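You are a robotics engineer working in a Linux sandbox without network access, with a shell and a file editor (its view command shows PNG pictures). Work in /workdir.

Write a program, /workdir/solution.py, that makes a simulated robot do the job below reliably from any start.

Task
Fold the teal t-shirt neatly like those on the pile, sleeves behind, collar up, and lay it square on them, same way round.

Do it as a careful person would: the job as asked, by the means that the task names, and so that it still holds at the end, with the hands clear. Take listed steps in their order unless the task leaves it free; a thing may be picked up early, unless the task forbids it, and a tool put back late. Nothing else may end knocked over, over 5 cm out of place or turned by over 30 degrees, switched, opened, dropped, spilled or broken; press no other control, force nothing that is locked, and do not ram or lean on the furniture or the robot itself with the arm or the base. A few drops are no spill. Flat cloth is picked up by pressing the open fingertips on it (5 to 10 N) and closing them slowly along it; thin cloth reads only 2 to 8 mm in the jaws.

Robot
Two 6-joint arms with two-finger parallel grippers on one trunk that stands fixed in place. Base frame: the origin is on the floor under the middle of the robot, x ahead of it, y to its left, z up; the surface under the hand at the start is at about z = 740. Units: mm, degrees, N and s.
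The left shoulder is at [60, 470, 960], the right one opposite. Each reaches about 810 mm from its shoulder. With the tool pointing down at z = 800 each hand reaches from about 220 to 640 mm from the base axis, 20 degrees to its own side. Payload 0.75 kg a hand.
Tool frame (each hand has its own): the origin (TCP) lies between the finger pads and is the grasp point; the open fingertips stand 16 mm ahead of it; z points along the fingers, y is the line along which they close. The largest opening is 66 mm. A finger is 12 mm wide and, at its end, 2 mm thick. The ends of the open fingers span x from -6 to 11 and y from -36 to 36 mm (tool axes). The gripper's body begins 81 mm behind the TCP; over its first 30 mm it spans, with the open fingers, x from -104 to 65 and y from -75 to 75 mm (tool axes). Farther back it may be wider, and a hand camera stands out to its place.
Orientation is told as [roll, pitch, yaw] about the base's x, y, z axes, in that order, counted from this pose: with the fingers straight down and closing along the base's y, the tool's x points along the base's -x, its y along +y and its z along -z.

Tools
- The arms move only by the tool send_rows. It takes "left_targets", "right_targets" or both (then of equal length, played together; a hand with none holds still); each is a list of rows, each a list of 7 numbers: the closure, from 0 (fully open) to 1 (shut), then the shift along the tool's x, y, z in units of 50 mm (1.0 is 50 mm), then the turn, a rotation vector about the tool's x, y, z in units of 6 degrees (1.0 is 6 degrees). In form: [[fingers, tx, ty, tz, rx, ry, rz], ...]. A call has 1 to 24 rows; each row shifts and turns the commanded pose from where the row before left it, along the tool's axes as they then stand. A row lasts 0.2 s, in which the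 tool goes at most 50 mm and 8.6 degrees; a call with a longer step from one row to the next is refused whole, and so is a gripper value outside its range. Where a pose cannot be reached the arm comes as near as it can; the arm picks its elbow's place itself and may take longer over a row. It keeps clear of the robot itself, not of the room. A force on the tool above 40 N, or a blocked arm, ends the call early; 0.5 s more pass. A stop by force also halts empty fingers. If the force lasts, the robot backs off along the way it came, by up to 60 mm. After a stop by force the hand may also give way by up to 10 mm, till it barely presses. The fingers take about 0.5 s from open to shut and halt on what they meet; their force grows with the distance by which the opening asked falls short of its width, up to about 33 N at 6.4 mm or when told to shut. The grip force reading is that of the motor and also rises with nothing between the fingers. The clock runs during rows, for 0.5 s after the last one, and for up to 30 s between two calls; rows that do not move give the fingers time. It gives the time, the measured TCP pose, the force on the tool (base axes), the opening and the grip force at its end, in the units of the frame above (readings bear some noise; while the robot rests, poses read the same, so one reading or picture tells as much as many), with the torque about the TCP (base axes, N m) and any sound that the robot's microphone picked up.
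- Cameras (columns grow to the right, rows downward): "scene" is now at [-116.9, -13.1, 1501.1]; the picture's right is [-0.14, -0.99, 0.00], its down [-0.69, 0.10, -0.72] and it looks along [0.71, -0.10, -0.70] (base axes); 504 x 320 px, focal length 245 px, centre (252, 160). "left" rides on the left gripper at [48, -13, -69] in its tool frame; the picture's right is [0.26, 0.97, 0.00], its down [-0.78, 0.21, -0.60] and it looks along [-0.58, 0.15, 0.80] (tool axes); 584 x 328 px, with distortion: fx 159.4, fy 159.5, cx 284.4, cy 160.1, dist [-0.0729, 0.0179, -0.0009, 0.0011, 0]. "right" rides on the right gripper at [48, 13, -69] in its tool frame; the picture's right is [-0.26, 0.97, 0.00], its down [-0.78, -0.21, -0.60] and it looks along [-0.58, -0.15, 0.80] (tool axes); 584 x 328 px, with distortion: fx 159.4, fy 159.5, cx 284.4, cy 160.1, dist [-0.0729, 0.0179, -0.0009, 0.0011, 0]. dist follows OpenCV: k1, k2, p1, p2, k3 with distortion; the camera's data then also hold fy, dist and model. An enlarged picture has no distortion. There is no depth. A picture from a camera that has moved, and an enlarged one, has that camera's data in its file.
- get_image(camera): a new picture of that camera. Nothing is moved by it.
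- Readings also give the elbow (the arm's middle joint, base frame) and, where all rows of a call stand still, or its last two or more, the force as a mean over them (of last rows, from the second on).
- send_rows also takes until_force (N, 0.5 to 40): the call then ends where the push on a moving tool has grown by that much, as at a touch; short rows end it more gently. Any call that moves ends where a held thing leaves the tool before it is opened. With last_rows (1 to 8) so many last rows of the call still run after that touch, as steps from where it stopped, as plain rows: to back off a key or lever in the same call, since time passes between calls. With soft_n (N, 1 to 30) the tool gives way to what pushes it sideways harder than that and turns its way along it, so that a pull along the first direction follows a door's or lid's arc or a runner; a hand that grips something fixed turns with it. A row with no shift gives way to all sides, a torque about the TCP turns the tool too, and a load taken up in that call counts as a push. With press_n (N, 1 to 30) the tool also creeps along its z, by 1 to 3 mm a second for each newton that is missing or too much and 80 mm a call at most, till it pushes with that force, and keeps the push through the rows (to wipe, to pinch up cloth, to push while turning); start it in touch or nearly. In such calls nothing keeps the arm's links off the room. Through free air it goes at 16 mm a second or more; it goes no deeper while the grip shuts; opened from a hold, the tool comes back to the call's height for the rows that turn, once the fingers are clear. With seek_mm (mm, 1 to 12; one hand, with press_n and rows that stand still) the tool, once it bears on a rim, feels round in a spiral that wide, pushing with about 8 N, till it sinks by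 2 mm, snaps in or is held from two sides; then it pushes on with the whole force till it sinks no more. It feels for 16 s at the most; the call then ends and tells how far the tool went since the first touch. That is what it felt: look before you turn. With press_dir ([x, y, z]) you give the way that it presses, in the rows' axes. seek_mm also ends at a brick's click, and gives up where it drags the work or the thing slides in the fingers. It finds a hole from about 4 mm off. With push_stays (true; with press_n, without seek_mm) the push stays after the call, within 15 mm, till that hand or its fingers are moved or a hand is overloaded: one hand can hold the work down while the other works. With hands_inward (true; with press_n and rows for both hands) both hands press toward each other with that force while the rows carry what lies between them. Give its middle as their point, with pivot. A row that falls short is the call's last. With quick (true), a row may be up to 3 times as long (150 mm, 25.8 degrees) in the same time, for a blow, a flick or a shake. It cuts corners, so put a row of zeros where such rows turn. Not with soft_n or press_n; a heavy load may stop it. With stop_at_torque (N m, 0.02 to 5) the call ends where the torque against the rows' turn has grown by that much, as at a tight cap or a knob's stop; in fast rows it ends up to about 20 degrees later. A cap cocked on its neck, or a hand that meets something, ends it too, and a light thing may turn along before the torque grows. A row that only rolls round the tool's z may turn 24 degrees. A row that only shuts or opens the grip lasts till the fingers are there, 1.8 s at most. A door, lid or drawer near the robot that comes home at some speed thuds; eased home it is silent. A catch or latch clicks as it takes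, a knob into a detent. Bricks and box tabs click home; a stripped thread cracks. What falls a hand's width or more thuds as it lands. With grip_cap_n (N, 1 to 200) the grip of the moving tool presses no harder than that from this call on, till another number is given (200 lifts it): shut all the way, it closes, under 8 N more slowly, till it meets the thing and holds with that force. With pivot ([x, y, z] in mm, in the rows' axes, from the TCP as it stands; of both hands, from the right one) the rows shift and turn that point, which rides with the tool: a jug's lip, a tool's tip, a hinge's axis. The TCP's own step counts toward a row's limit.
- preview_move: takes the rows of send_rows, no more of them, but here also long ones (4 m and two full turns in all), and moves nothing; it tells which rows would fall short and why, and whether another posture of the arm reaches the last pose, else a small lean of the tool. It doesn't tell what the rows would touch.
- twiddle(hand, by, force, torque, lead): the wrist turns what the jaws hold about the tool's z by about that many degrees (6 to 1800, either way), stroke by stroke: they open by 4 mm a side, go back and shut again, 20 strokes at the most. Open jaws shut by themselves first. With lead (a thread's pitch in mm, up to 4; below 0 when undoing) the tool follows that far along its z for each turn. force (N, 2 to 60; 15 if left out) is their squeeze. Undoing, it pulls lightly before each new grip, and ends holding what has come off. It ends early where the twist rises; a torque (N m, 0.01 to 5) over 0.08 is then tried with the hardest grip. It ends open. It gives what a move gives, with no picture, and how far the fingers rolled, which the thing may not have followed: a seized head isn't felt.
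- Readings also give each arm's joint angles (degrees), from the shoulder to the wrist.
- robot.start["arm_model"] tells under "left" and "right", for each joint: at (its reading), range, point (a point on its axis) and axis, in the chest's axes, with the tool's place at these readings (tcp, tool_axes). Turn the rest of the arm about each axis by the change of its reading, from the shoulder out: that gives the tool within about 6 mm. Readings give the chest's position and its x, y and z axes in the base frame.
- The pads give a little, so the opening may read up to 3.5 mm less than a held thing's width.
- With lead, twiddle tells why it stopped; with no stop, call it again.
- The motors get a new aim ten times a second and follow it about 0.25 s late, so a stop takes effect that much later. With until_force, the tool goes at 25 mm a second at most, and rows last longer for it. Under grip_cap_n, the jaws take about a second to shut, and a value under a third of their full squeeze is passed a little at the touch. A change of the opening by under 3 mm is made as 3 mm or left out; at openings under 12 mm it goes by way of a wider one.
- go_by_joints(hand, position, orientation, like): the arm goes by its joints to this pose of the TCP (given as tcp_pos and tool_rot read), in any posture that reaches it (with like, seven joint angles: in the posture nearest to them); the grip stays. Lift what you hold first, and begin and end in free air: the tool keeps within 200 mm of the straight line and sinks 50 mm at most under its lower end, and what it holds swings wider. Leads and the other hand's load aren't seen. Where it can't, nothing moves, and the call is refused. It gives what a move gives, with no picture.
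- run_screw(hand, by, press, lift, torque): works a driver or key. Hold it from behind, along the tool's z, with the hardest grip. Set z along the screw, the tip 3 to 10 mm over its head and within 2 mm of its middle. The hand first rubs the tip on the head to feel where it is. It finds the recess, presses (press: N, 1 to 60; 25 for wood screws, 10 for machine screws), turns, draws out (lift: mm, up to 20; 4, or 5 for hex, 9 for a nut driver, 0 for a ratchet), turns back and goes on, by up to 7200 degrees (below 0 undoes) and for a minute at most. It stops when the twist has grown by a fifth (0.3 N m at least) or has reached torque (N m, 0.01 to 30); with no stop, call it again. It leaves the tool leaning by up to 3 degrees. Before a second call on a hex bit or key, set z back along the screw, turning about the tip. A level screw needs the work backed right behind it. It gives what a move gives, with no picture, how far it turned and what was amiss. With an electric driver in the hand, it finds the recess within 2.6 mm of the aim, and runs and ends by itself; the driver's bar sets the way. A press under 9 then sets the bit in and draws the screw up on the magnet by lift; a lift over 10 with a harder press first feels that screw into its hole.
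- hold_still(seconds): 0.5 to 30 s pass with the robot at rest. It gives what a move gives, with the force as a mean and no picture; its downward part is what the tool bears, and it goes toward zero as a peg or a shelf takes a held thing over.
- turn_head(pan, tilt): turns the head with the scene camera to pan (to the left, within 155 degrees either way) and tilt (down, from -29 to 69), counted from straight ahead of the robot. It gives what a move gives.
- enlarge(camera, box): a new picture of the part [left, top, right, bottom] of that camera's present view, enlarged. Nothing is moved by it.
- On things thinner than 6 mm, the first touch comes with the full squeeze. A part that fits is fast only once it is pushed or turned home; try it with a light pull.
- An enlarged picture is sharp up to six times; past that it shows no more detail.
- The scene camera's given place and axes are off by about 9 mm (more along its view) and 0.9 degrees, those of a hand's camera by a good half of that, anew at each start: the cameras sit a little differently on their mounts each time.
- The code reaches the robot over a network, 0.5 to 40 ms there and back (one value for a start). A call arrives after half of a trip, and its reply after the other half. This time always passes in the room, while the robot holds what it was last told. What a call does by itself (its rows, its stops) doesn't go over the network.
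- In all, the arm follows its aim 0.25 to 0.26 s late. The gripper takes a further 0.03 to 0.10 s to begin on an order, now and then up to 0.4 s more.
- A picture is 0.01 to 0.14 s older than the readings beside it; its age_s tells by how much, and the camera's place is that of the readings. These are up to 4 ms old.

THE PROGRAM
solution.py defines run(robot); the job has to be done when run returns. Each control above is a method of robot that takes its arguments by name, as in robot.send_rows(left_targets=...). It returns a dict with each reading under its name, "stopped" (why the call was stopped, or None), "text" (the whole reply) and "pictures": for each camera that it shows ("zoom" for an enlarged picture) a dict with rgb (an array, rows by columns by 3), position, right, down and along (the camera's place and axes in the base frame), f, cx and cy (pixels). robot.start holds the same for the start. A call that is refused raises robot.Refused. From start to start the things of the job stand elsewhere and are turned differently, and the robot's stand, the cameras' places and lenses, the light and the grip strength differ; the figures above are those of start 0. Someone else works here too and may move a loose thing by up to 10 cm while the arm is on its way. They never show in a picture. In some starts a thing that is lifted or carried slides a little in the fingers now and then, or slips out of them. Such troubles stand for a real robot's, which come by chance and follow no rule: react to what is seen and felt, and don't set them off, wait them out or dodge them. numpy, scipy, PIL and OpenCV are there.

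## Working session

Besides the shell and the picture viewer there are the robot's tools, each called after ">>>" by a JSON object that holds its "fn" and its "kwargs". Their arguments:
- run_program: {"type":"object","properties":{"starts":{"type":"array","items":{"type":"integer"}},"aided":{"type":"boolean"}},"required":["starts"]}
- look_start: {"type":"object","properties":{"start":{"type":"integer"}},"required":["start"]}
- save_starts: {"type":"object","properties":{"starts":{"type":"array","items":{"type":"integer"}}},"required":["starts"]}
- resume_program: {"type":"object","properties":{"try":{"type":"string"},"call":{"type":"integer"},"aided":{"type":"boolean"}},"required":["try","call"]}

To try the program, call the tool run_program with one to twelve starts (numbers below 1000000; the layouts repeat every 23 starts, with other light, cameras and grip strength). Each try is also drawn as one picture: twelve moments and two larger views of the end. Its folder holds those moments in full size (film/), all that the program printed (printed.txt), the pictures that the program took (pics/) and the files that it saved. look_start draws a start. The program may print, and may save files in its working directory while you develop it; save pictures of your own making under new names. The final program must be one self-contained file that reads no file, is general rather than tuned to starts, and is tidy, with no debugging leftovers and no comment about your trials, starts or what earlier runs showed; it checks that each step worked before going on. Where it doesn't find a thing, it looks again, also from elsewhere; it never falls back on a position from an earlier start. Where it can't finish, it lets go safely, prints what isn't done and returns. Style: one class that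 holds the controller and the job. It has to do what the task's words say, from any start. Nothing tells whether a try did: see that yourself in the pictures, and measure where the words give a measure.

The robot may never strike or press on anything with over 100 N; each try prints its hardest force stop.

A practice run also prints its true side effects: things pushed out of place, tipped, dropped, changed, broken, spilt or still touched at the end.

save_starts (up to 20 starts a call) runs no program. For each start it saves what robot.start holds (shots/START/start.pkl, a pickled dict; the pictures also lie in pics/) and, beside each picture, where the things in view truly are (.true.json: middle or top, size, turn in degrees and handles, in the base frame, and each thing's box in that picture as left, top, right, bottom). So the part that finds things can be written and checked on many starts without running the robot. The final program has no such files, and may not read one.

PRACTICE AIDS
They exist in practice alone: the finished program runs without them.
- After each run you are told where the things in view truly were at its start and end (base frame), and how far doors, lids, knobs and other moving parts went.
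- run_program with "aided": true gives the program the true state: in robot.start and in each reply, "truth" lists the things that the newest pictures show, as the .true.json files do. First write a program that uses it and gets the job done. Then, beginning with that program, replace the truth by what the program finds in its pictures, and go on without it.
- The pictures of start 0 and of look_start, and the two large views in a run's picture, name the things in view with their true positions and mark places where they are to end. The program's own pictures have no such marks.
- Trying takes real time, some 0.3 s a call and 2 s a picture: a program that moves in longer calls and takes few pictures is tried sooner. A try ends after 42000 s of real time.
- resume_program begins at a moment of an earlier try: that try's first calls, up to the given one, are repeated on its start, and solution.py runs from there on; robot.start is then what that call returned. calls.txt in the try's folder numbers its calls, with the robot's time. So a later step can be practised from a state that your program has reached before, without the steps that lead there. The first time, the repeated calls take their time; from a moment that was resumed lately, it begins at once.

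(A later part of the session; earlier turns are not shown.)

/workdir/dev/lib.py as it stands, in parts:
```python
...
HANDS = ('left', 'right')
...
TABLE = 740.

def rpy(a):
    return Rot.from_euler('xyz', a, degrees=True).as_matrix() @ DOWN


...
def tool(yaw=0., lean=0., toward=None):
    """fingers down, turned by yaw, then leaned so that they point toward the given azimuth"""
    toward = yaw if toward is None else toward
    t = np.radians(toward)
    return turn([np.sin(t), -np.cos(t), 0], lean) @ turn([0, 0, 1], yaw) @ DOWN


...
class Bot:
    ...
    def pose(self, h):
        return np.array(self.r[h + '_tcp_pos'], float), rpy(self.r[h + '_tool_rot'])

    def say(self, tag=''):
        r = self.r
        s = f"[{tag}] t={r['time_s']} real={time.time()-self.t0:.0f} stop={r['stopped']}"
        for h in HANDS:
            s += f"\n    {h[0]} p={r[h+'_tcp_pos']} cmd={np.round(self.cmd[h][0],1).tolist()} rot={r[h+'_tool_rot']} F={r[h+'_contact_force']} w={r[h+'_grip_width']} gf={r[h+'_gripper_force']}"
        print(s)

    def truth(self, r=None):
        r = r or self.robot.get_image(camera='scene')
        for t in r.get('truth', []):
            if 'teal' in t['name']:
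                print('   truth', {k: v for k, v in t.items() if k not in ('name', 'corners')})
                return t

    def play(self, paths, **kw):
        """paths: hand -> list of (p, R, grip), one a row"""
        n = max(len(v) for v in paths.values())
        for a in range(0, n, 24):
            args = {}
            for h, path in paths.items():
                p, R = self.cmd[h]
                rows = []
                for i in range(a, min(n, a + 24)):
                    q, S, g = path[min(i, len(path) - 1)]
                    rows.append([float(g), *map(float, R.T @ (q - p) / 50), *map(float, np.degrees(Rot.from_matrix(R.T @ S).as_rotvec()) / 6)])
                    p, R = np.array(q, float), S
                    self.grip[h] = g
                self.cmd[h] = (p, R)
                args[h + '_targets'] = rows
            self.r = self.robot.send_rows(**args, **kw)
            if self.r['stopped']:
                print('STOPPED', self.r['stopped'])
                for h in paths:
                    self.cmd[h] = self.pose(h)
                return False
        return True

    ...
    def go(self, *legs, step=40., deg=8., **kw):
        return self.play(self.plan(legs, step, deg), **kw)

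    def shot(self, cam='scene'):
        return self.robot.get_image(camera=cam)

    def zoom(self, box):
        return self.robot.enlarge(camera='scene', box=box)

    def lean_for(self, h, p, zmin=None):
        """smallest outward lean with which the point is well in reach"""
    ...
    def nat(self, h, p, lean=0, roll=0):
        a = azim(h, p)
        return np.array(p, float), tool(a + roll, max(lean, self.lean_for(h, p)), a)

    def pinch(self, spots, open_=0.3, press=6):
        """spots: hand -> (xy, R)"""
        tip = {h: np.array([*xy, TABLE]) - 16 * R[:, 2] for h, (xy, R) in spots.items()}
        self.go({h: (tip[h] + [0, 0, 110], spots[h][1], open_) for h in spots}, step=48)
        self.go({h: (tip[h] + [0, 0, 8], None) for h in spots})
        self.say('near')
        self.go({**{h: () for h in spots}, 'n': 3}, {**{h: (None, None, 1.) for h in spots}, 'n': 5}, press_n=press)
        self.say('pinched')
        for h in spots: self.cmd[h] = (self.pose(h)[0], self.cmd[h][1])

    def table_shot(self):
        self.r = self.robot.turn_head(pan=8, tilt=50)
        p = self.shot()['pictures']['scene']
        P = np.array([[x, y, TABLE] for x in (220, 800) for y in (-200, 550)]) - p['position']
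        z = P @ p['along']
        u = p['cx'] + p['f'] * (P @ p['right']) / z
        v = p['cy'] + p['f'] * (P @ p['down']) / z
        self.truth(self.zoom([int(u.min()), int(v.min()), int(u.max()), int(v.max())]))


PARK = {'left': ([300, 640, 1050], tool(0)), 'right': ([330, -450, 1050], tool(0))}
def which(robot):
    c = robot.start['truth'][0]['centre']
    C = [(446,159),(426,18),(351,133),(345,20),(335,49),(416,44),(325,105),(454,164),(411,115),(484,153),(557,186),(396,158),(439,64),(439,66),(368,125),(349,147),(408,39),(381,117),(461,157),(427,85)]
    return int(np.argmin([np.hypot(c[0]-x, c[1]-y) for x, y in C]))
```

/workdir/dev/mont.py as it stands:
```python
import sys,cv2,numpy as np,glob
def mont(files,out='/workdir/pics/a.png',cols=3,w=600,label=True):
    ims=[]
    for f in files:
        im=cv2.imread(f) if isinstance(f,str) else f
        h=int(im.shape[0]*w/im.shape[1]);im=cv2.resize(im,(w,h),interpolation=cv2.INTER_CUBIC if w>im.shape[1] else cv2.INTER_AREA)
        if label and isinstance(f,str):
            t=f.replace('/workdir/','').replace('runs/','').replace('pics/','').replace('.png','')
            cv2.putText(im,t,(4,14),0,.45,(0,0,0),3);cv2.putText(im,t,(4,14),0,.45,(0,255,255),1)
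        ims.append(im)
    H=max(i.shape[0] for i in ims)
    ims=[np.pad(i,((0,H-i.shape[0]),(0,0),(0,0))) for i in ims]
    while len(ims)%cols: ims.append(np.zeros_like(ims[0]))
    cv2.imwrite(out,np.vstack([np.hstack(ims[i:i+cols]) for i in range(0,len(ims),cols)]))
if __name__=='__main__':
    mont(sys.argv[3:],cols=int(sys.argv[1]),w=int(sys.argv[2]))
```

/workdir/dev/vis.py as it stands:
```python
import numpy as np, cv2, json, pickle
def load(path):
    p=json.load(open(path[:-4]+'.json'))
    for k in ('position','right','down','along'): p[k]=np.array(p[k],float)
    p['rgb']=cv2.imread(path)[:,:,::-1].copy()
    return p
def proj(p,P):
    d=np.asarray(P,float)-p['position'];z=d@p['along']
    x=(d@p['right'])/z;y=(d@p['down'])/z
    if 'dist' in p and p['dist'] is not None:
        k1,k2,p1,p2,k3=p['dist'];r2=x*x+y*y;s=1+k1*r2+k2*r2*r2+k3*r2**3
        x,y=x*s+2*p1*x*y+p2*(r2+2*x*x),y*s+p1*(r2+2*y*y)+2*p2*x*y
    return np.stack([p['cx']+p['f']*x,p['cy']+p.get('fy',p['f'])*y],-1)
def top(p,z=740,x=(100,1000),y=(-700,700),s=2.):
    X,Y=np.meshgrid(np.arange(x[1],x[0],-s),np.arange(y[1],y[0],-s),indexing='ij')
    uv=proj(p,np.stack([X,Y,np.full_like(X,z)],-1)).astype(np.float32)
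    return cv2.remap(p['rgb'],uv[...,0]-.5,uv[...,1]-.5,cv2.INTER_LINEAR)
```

View /workdir/pics/a.png

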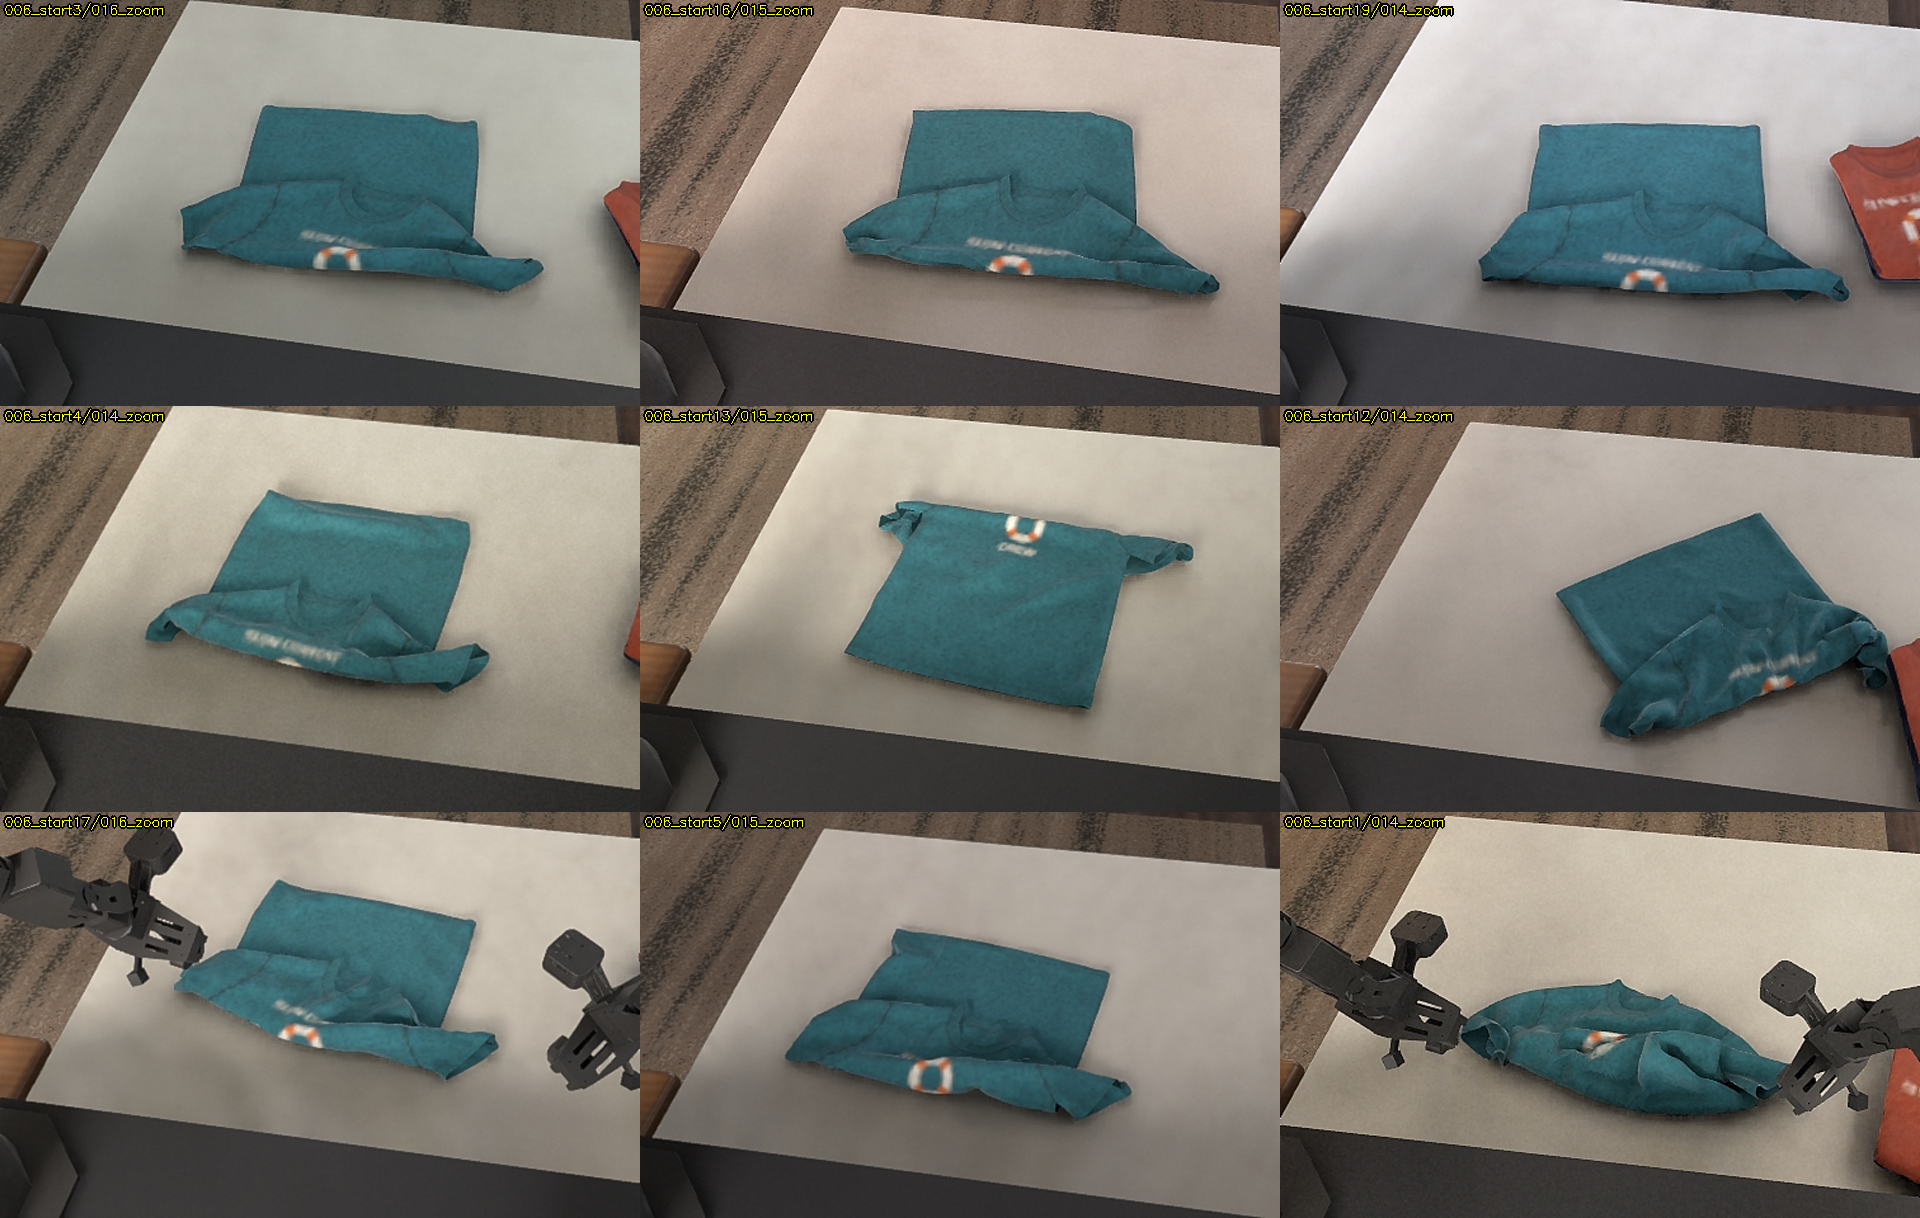

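```bash
cd /workdir; python3 - <<'EOF'
s=open('dev/lib.py').read()
s=s.replace("        print(s)\n","        log(s)\n").replace("print('   truth', {k: v for k, v in t.items() if k not in ('name', 'corners')})","log('   truth', {k: np.array(v).tolist() for k, v in t.items() if k not in ('name', 'corners','box')})")
s=s.replace("print('STOPPED', self.r['stopped'])","log('STOPPED', self.r['stopped'])")
s=s.replace("def rpy(a):","def log(*a):\n    with open('log.txt','a') as f: print(*a,file=f)\n\n\ndef rpy(a):")
a=s.index("    def pinch(self")
b=s.index("    def table_shot")
s=s[:a]+'''    def pinch(self, spots, open_=0.3, press=5):
        """spots: hand -> (xy, R)"""
        tip = {h: np.array([*xy[:2], TABLE]) - 16 * R[:, 2] for h, (xy, R) in spots.items()}
        self.go({h: (tip[h] + [0, 0, 90], spots[h][1], open_) for h in spots}, step=48)
        for h in spots:
            tip[h][:2] -= np.clip(self.pose(h)[0] - self.cmd[h][0], -8, 8)[:2]
        self.go({h: (tip[h] + [0, 0, 6], None) for h in spots})
        self.say('near')
        self.go({**{h: () for h in spots}, 'n': 2}, {**{h: (self.cmd[h][0]+[0,0,-.5], None, 1.) for h in spots}, 'n': 4}, press_n=press)
        self.say('pinched')
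        for h in spots: self.cmd[h] = self.pose(h)

    def release(self, hands, open_=0.45, back=70):
        for k in range(2):
            if self.go({**{h: (self.cmd[h][0]+[0,0,.5], None, open_) for h in hands}, 'n': 2}, {'n': 1},
                {h: (self.cmd[h][0] - back * self.cmd[h][1][:, 2], None) for h in hands}): break
        self.say('released')

    def park(self, hands=HANDS):
        self.go({h: (self.cmd[h][0] + [0, 0, 90], None) for h in hands if self.cmd[h][0][2] < 900}, {h: PARK[h] for h in hands}, step=48)

'''+s[b:]
s=s.replace("self.truth(self.zoom(","return self.truth(self.zoom(")
open('dev/lib.py','w').write(s)
EOF
cat > dev/e4.py <<'EOF'
def run(robot):
    b=Bot(robot); T=b.table_shot()
    oc=np.array(T['own_corners']); c=np.array(T['centre'])
    hem=oc[:2][np.argsort(-oc[:2,1])][:,:2]
    u=(hem[0]-hem[1]); u/=np.linalg.norm(u); v=np.array([-u[1],u[0]]); v*=np.sign(v@(c[:2]-hem[0]))
    L=hem[0]-25*u+12*v; Rr=hem[1]+25*u+12*v
    b.pinch({'left':(L,b.nat('left',[*L,750])[1]),'right':(Rr,b.nat('right',[*Rr,750],10)[1])})
    b.truth()
    w=np.linalg.norm(L-Rr)/2; yc=130
    def both(x,z,lean,w=w):
        return {h:b.nat(h,[x,yc+s*w,z],lean) for h,s in (('left',1),('right',-1))}
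    near=hem[0][0]<400
    b.go(both(400 if near else 520,900,20),both(440,1200,60),step=48); b.say('up'); b.truth()
    b.r=robot.turn_head(pan=8,tilt=42); b.zoom([120,20,400,240])
    if near:
        b.go(both(260,1190,30),both(250,1130,30),both(400,900,20),both(620,765,35)); b.say('laid')
    else:
        b.go(both(620,1190,70),both(620,1130,60),both(480,900,20),both(260,765,10)); b.say('laid')
    b.truth()
    b.release(HANDS); b.park(); b.table_shot(); b.say('end')
EOF
cat dev/lib.py dev/e4.py > solution.py
```

```text
(no output)
```

>>> {"fn": "resume_program", "kwargs": {"try": "runs/006_start13", "call": 15, "aided": true}}

```text
start 13: the program ran to its end; ended at 63 s after 18 calls; force stops 0; side effects: none; picture: runs/007_start13/film.png
truly, at the start (base frame, mm): teal crew t-shirt middle [439.0, 66.0, 768.0], its own corners (two of the hem, then the upper outer ends) [[384.0, 102.0, 742.0], [385.0, 10.0, 742.0], [406.0, -25.0, 741.0], [422.0, 158.0, 741.0]], the middle of its top edge [528.0, 16.0, 742.0], 20% lying open; folded red crew t-shirt middle [450.0, -357.0, 771.0], turned -115.0 degrees
truly, at the end (base frame, mm): teal crew t-shirt middle [446.0, 147.0, 747.0], its own corners (two of the hem, then the upper outer ends) [[601.0, 274.0, 765.0], [617.0, -11.0, 763.0], [317.0, -47.0, 752.0], [351.0, 327.0, 747.0]], the middle of its top edge [250.0, 159.0, 742.0], 82% lying open; folded red crew t-shirt middle [450.0, -357.0, 771.0], turned -115.0 degrees; folded blue crew t-shirt middle [455.0, -363.0, 750.0], turned -117.0 degrees
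```

>>> {"fn": "resume_program", "kwargs": {"try": "runs/006_start3", "call": 16, "aided": true}}

```text
start 3: the program ran to its end; ended at 57 s after 18 calls; force stops 0; side effects: none; picture: runs/008_start3/film.png
truly, at the start (base frame, mm): teal crew t-shirt middle [345.0, 20.0, 768.0], its own corners (two of the hem, then the upper outer ends) [[280.0, 32.0, 742.0], [317.0, -52.0, 742.0], [350.0, -76.0, 741.0], [293.0, 98.0, 741.0]], the middle of its top edge [446.0, 10.0, 742.0], 21% lying open; folded red crew t-shirt middle [407.0, -271.0, 771.0], turned -69.0 degrees; folded blue crew t-shirt middle [420.0, -273.0, 750.0], turned -72.0 degrees
truly, at the end (base frame, mm): teal crew t-shirt middle [454.0, 110.0, 747.0], its own corners (two of the hem, then the upper outer ends) [[278.0, 262.0, 755.0], [270.0, -15.0, 759.0], [546.0, -99.0, 758.0], [591.0, 253.0, 766.0]], the middle of its top edge [639.0, 104.0, 742.0], 81% lying open; folded red crew t-shirt middle [407.0, -271.0, 771.0], turned -69.0 degrees; folded blue crew t-shirt middle [420.0, -273.0, 750.0], turned -72.0 degrees
```

```bash
cd /workdir; ls -la --time-style=full-iso runs | tail -3; ls runs/00[78]*
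```

```text
drwxr-xr-x  4 agent agent 4096 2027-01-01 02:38:38.261517570 +0000 006_start8
drwxr-xr-x  4 agent agent 4096 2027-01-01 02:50:00.809546359 +0000 007_start13
drwxr-xr-x  4 agent agent 4096 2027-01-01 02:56:15.013562142 +0000 008_start3
runs/007_start13:
calls.txt
film
film.png
log.txt
pics
printed.txt
solution.py

runs/008_start3:
calls.txt
film
film.png
log.txt
pics
printed.txt
solution.py
```

```bash
cd /workdir; python3 dev/mont.py 2 900 $(for s in 007_start13 008_start3; do ls runs/$s/pics/*zoom.png | tail -2; done); cut -c1-170 runs/007_start13/log.txt
```

```text
   truth {'centre': [486.0, 141.0, 746.0], 'top_z': 774.0, 'own_corners': [[324.0, 336.0, 742.0], [283.0, 13.0, 745.0], [542.0, -94.0, 748.0], [538.0, 334.0, 749.0]], 'li
[near] t=35.4 real=7 stop=None
    l p=[340.2, 310.0, 764.8] cmd=[334.2, 301.7, 762.0] rot=[1.4, -0.2, -30.2] F=[0.9, -0.9, 1.1] w=46.7 gf=0.1
    r p=[300.1, 32.0, 757.6] cmd=[296.4, 41.1, 761.8] rot=[-1.0, -9.0, 64.9] F=[-1.5, -3.6, 2.7] w=46.0 gf=0.0
[pinched] t=47.3 real=118 stop=None
    l p=[339.8, 308.6, 758.7] cmd=[334.2, 301.7, 761.5] rot=[1.4, -0.4, -30.4] F=[0.2, -0.4, 5.7] w=3.2 gf=21.0
    r p=[303.6, 38.8, 757.3] cmd=[296.4, 41.1, 761.3] rot=[-1.1, -10.1, 64.9] F=[0.4, 0.2, 5.4] w=3.5 gf=6.0
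   truth {'centre': [482.0, 142.0, 746.0], 'top_z': 774.0, 'own_corners': [[316.0, 321.0, 745.0], [297.0, 30.0, 753.0], [534.0, -100.0, 748.0], [538.0, 335.0, 748.0]], 'l
[up] t=50.0 real=142 stop=None
    l p=[438.9, 265.8, 1179.6] cmd=[440.0, 267.8, 1200.0] rot=[0.0, -57.3, -28.4] F=[0.0, -0.9, -2.5] w=3.2 gf=20.9
    r p=[438.8, -1.5, 1174.4] cmd=[440.0, -7.8, 1200.0] rot=[0.2, -56.8, 50.9] F=[-0.7, -0.9, -1.7] w=3.5 gf=5.5
   truth {'centre': [456.0, 149.0, 981.0], 'top_z': 1192.0, 'own_corners': [[434.0, 266.0, 1154.0], [437.0, -5.0, 1164.0], [430.0, -17.0, 846.0], [434.0, 309.0, 874.0]], 
[laid] t=56.0 real=188 stop=None
    l p=[613.3, 266.0, 762.9] cmd=[620.0, 267.8, 765.0] rot=[0.2, -34.4, -20.7] F=[-4.2, 1.7, 6.6] w=3.2 gf=21.6
    r p=[610.0, -4.0, 761.1] cmd=[620.0, -7.8, 765.0] rot=[-0.3, -49.8, 40.5] F=[-4.5, -3.8, 5.2] w=3.5 gf=5.7
   truth {'centre': [447.0, 147.0, 747.0], 'top_z': 773.0, 'own_corners': [[596.0, 271.0, 745.0], [607.0, -7.0, 751.0], [317.0, -47.0, 753.0], [350.0, 327.0, 748.0]], 'li
[released] t=58.8 real=214 stop=None
    l p=[577.7, 280.5, 806.0] cmd=[582.2, 281.4, 822.3] rot=[-0.1, -33.5, -20.4] F=[2.6, -1.8, -1.3] w=36.1 gf=0.0
    r p=[569.1, -41.1, 786.0] cmd=[578.0, -42.4, 809.1] rot=[0.5, -48.5, 39.6] F=[3.4, 3.2, -2.4] w=36.3 gf=0.0
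   truth {'centre': [446.0, 147.0, 747.0], 'top_z': 774.0, 'own_corners': [[601.0, 274.0, 765.0], [617.0, -11.0, 763.0], [317.0, -47.0, 752.0], [351.0, 327.0, 747.0]], 'l
[end] t=63.0 real=221 stop=None
    l p=[296.3, 637.4, 1042.4] cmd=[300.0, 640.0, 1050.0] rot=[-0.9, 1.1, 0.0] F=[-0.7, -1.6, -1.3] w=36.1 gf=0.1
    r p=[328.0, -447.7, 1044.9] cmd=[330.0, -450.0, 1050.0] rot=[0.3, 1.4, 0.3] F=[0.5, 0.3, -0.9] w=36.3 gf=0.1
```

View /workdir/pics/a.png

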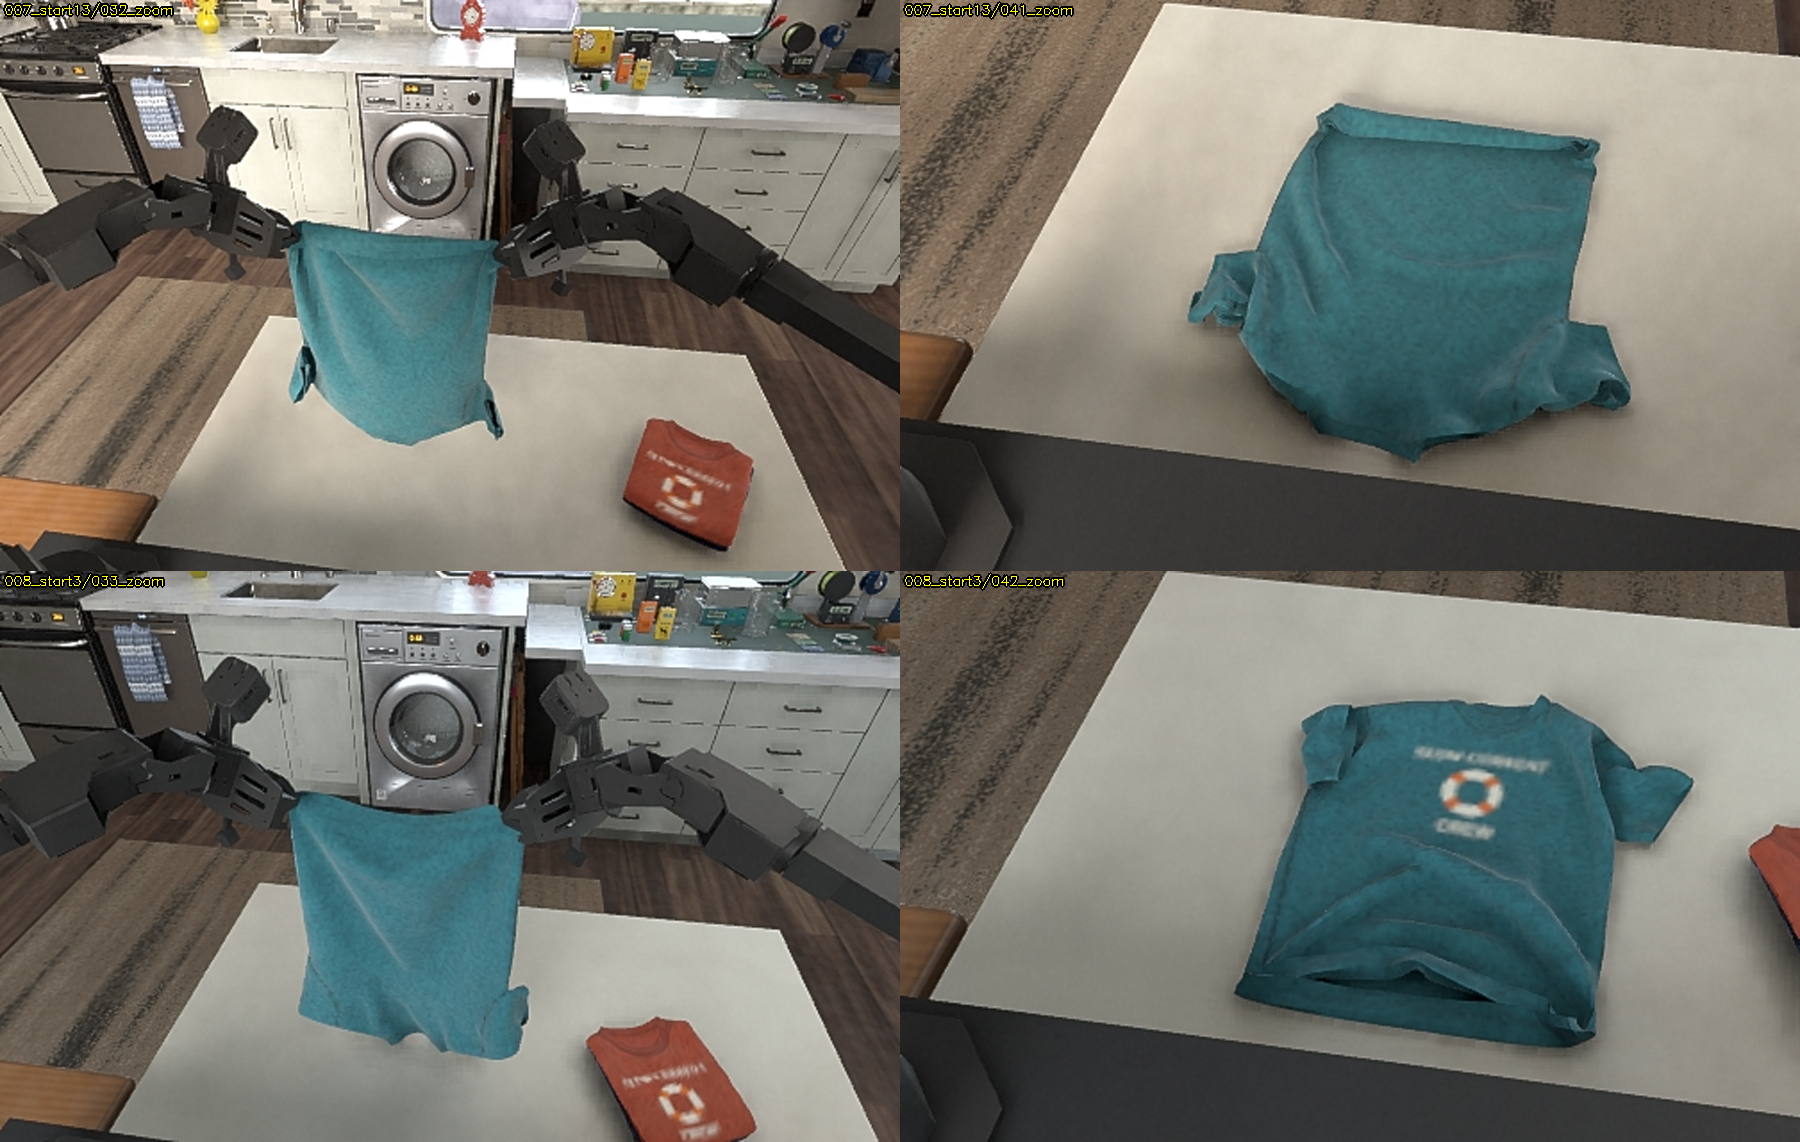

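```bash
cd /workdir; cat > dev/e5.py <<'EOF'
def run(robot):
    import pickle
    b=Bot(robot); k=which(robot); T=robot.start['truth']
    b.r=robot.turn_head(pan=5,tilt=50)
    p=b.shot()['pictures']['scene']
    def proj(P):
        d=np.array(P)-p['position'];z=d@p['along']
        return p['cx']+p['f']*(d@p['right'])/z,p['cy']+p['f']*(d@p['down'])/z
    obs=[np.array(t['centre'][:2]) for t in T]
    data=[]
    for h,pts in (('left',[(280,420),(450,420),(620,400),(650,200),(600,50),(280,230),(280,-60),(450,-100)]),('right',[(280,-80),(300,150),(450,-100),(620,-60),(650,-250),(620,-450),(280,-450),(280,-200)])):
        b.park()
        for xy in pts:
            if min(np.linalg.norm(o-xy) for o in obs)<165: continue
            for roll in (0,60 if h=='left' else -60):
                P,R=b.nat(h,[*xy,756],0,roll)
                if roll and b.lean_for(h,P)>0: continue
                tip=np.array([*xy,TABLE])-16*R[:,2]
                b.go({h:([*b.cmd[h][0][:2],max(900,b.cmd[h][0][2])],None)},{h:([*tip[:2],900],R,1.)},{h:(tip+[0,0,20],None)},step=48)
                t=b.r['time_s']
                b.go({h:(tip+[0,0,-15],None),'n':7},until_force=3)
                b.say('touch %.1f'%(b.r['time_s']-t))
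                q,S=b.pose(h); u,v=proj(q+16*S[:,2])
                z=b.zoom([u-40,v-32,u+40,v+18])['pictures']['zoom']
                data.append((h,roll,{k_:v_ for k_,v_ in b.r.items() if k_!='pictures'},z))
                b.cmd[h]=(b.cmd[h][0],b.cmd[h][1])
    pickle.dump(data,open('cal.pkl','wb'))
    b.park()
    h='left'; xy=(420,420); R=tool(0); tip=np.array([*xy,756.])
    for name in ('cap','single','rows','rowsmove','nopress'):
        b.go({h:(tip+[0,0,60],R,.5)},{h:(tip+[0,0,6],R)}); b.say('near')
        if name=='cap':
            b.go({h:(),'n':2},{h:(None,None,1.)},press_n=5,grip_cap_n=30)
        elif name=='single':
            b.go({h:(),'n':2},{h:(None,None,1.)},press_n=5,grip_cap_n=200)
        elif name=='rows':
            b.go({h:(),'n':2},{h:(None,None,1.),'n':3},press_n=5)
        elif name=='rowsmove':
            b.go({h:(tip+[0,0,4],None),'n':2},{h:(tip+[0,0,1],None,1.),'n':3},press_n=5)
        else:
            b.go({h:(tip+[0,0,-4],None),'n':2},{h:(tip+[0,0,-7],None,1.),'n':3})
        b.say(name); log(b.r['text'][:300] if name=='cap' else '')
        b.go({h:()}); b.say('after')
        b.go({h:(b.cmd[h][0]+[0,0,50],None)}); b.say('up50')
EOF
cat dev/lib.py dev/e5.py > solution.py
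```

```text
(no output)
```

>>> {"fn": "run_program", "kwargs": {"starts": [0,4,10,13], "aided": true}}

```text
start 0: the program ran to its end; ended at 156 s after 94 calls; force stops 0; side effects: none; picture: runs/009_start0/film.png
truly, at the start (base frame, mm): teal crew t-shirt middle [446.0, 159.0, 768.0], its own corners (two of the hem, then the upper outer ends) [[381.0, 168.0, 742.0], [421.0, 85.0, 742.0], [455.0, 63.0, 741.0], [391.0, 234.0, 741.0]], the middle of its top edge [547.0, 152.0, 742.0], 21% lying open; folded red crew t-shirt middle [342.0, -359.0, 771.0], turned -90.0 degrees; folded blue crew t-shirt middle [353.0, -367.0, 750.0], turned -92.0 degrees
truly, at the end (base frame, mm): teal crew t-shirt middle [446.0, 159.0, 768.0], its own corners (two of the hem, then the upper outer ends) [[381.0, 168.0, 742.0], [421.0, 85.0, 742.0], [455.0, 63.0, 741.0], [391.0, 234.0, 741.0]], the middle of its top edge [547.0, 152.0, 742.0], 21% lying open; folded red crew t-shirt middle [342.0, -359.0, 771.0], turned -90.0 degrees; folded blue crew t-shirt middle [353.0, -367.0, 750.0], turned -92.0 degrees

start 4: the program ran to its end; ended at 141 s after 88 calls; force stops 0; side effects: none; picture: runs/009_start4/film.png
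truly, at the start (base frame, mm): teal crew t-shirt middle [335.0, 49.0, 768.0], its own corners (two of the hem, then the upper outer ends) [[272.0, 66.0, 742.0], [301.0, -21.0, 742.0], [332.0, -48.0, 741.0], [290.0, 131.0, 741.0]], the middle of its top edge [435.0, 30.0, 742.0], 21% lying open; folded red crew t-shirt middle [453.0, -315.0, 771.0], turned -110.0 degrees; folded blue crew t-shirt middle [458.0, -323.0, 750.0], turned -113.0 degrees
truly, at the end (base frame, mm): teal crew t-shirt middle [335.0, 49.0, 768.0], its own corners (two of the hem, then the upper outer ends) [[272.0, 66.0, 742.0], [301.0, -21.0, 742.0], [332.0, -48.0, 741.0], [290.0, 131.0, 741.0]], the middle of its top edge [435.0, 30.0, 742.0], 21% lying open; folded red crew t-shirt middle [453.0, -315.0, 771.0], turned -110.0 degrees; folded blue crew t-shirt middle [458.0, -323.0, 750.0], turned -113.0 degrees

start 10: the program ran to its end; ended at 146 s after 88 calls; force stops 0; side effects: none; picture: runs/009_start10/film.png
truly, at the start (base frame, mm): teal crew t-shirt middle [557.0, 186.0, 768.0], its own corners (two of the hem, then the upper outer ends) [[498.0, 214.0, 742.0], [511.0, 123.0, 742.0], [537.0, 91.0, 741.0], [527.0, 274.0, 741.0]], the middle of its top edge [652.0, 149.0, 742.0], 21% lying open; folded red crew t-shirt middle [542.0, -304.0, 771.0], turned -103.0 degrees; folded blue crew t-shirt middle [550.0, -317.0, 750.0], turned -105.0 degrees
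truly, at the end (base frame, mm): teal crew t-shirt middle [557.0, 186.0, 768.0], its own corners (two of the hem, then the upper outer ends) [[498.0, 214.0, 742.0], [511.0, 123.0, 742.0], [537.0, 91.0, 741.0], [527.0, 274.0, 741.0]], the middle of its top edge [652.0, 149.0, 742.0], 21% lying open; folded red crew t-shirt middle [542.0, -304.0, 771.0], turned -103.0 degrees; folded blue crew t-shirt middle [550.0, -317.0, 750.0], turned -105.0 degrees

start 13: the program ran to its end; ended at 159 s after 97 calls; force stops 0; side effects: none; picture: runs/009_start13/film.png
truly, at the start (base frame, mm): teal crew t-shirt middle [439.0, 66.0, 768.0], its own corners (two of the hem, then the upper outer ends) [[384.0, 102.0, 742.0], [385.0, 10.0, 742.0], [406.0, -25.0, 741.0], [422.0, 158.0, 741.0]], the middle of its top edge [528.0, 16.0, 742.0], 20% lying open; folded red crew t-shirt middle [450.0, -357.0, 771.0], turned -115.0 degrees
truly, at the end (base frame, mm): teal crew t-shirt middle [439.0, 66.0, 768.0], its own corners (two of the hem, then the upper outer ends) [[384.0, 102.0, 742.0], [385.0, 10.0, 742.0], [406.0, -25.0, 741.0], [422.0, 158.0, 741.0]], the middle of its top edge [528.0, 16.0, 742.0], 20% lying open; folded red crew t-shirt middle [450.0, -357.0, 771.0], turned -115.0 degrees; folded blue crew t-shirt middle [455.0, -363.0, 750.0], turned -117.0 degrees
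```

```bash
cd /workdir; grep -A1 -E '^\[(near|cap|single|rows|nopress|after|up50)' runs/009_start0/log.txt | grep -v '^--' | paste - - | cut -c1-190; cat > dev/c1.py <<'EOF'
import sys;sys.path.insert(0,'/workdir/dev')
from vis import *; from lib import rpy; from mont import mont
ims=[]
for s in (0,4,10,13):
    D=pickle.load(open(f'/workdir/runs/009_start{s}/cal.pkl','rb'))
    for h,roll,r,z in D[:14]:
        q=np.array(r[h+'_tcp_pos']);S=rpy(r[h+'_tool_rot']); tip=q+16*S[:,2]
        im=z['rgb'][:,:,::-1].copy()
        u,v=proj(z,[*tip[:2],740]); cv2.circle(im,(int(u),int(v)),3,(0,0,255),-1)
        for d in ([20,0,0],[0,20,0]):
            a,b=proj(z,np.array([*tip[:2],740])+d); cv2.line(im,(int(u),int(v)),(int(a),int(b)),(0,200,0),1)
        cv2.putText(im,f'{s} {h[0]} {np.round(tip).astype(int).tolist()}',(5,300),0,.9,(255,0,0),2)
        ims.append(im)
    while len(ims)%7: ims.append(im*0)
mont(ims,cols=7,w=280)
EOF
python3 dev/c1.py
```

```text
[near] t=134.8 real=141 stop=None	    l p=[420.6, 412.6, 768.2] cmd=[420.0, 420.0, 762.0] rot=[-2.0, -1.0, -0.4] F=[-1.4, 0.1, 0.4] w=32.5 gf=0.0
[cap] t=136.2 real=142 stop=None	    l p=[422.0, 411.9, 762.9] cmd=[420.0, 420.0, 762.0] rot=[-2.2, -1.3, -0.2] F=[0.3, -0.7, 1.5] w=0.0 gf=26.2
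[after] t=136.9 real=143 stop=None	    l p=[421.9, 411.9, 762.7] cmd=[420.0, 420.0, 762.0] rot=[-2.2, -1.3, -0.2] F=[-1.6, -0.5, 1.5] w=0.0 gf=25.8
[up50] t=137.8 real=144 stop=None	    l p=[415.5, 412.1, 802.6] cmd=[420.0, 420.0, 812.0] rot=[-2.1, 0.1, -0.7] F=[-0.1, -0.8, -1.5] w=0.0 gf=26.2
[near] t=138.9 real=144 stop=None	    l p=[423.5, 411.8, 764.4] cmd=[420.0, 420.0, 762.0] rot=[-2.2, -1.2, -0.1] F=[0.3, 0.5, 0.1] w=33.0 gf=0.1
[single] t=140.2 real=146 stop=None	    l p=[422.5, 412.1, 758.7] cmd=[420.0, 420.0, 762.0] rot=[-2.1, -1.0, -0.2] F=[-0.7, -0.3, 0.7] w=0.0 gf=25.8
[after] t=141.0 real=146 stop=None	    l p=[422.5, 412.0, 758.6] cmd=[420.0, 420.0, 762.0] rot=[-2.0, -1.0, -0.2] F=[-0.8, -0.5, 1.4] w=0.0 gf=26.0
[up50] t=141.9 real=147 stop=None	    l p=[416.2, 412.5, 798.9] cmd=[420.0, 420.0, 812.0] rot=[-1.9, 0.3, -0.9] F=[-0.2, -0.1, -1.3] w=0.0 gf=26.2
[near] t=143.0 real=148 stop=None	    l p=[422.8, 412.1, 759.8] cmd=[420.0, 420.0, 762.0] rot=[-2.0, -1.1, 0.0] F=[-0.1, 0.3, 1.3] w=33.0 gf=0.0
[rows] t=145.1 real=150 stop=None	    l p=[424.1, 411.3, 756.4] cmd=[420.0, 420.0, 762.0] rot=[-2.1, -1.5, -0.1] F=[-0.2, 0.5, 2.4] w=0.0 gf=26.1
[after] t=145.8 real=151 stop=None	    l p=[424.1, 411.3, 756.4] cmd=[420.0, 420.0, 762.0] rot=[-2.1, -1.5, -0.1] F=[-0.5, 0.9, 3.8] w=0.0 gf=25.8
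[up50] t=146.8 real=151 stop=None	    l p=[417.6, 411.6, 797.5] cmd=[420.0, 420.0, 812.0] rot=[-2.1, -0.3, -0.6] F=[2.0, 0.0, -1.9] w=0.0 gf=25.9
[near] t=148.1 real=153 stop=None	    l p=[422.1, 410.9, 757.0] cmd=[420.0, 420.0, 762.0] rot=[-2.2, -1.0, -0.4] F=[-3.5, -0.8, 6.1] w=33.0 gf=0.2
[rowsmove] t=149.6 real=154 stop=None	    l p=[422.7, 418.3, 756.1] cmd=[420.0, 420.0, 757.0] rot=[-1.8, -1.0, 0.1] F=[-2.8, 4.0, 5.5] w=0.0 gf=25.9
[after] t=150.3 real=155 stop=None	    l p=[422.7, 418.3, 756.1] cmd=[420.0, 420.0, 757.0] rot=[-1.8, -1.0, 0.1] F=[-2.4, 5.1, 5.9] w=0.0 gf=25.9
[up50] t=151.2 real=156 stop=None	    l p=[416.0, 411.7, 794.1] cmd=[420.0, 420.0, 807.0] rot=[-1.9, 0.5, -0.6] F=[-0.6, 0.3, -2.4] w=0.0 gf=25.8
[near] t=152.4 real=156 stop=None	    l p=[424.0, 411.3, 762.2] cmd=[420.0, 420.0, 762.0] rot=[-2.1, -1.6, -0.3] F=[-0.1, 0.2, 0.7] w=33.0 gf=0.1
[nopress] t=153.9 real=158 stop=None	    l p=[424.4, 427.9, 756.1] cmd=[420.0, 420.0, 749.0] rot=[-1.4, -1.2, 1.1] F=[-9.7, 12.0, 26.0] w=0.0 gf=26.1
[after] t=154.6 real=159 stop=None	    l p=[424.4, 427.9, 756.0] cmd=[420.0, 420.0, 749.0] rot=[-1.4, -1.2, 1.1] F=[-8.6, 11.1, 26.1] w=0.0 gf=25.9
[up50] t=155.5 real=159 stop=None	    l p=[417.7, 411.9, 788.4] cmd=[420.0, 420.0, 799.0] rot=[-1.9, -0.2, -0.8] F=[1.3, 0.3, -1.8] w=0.0 gf=25.8
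```

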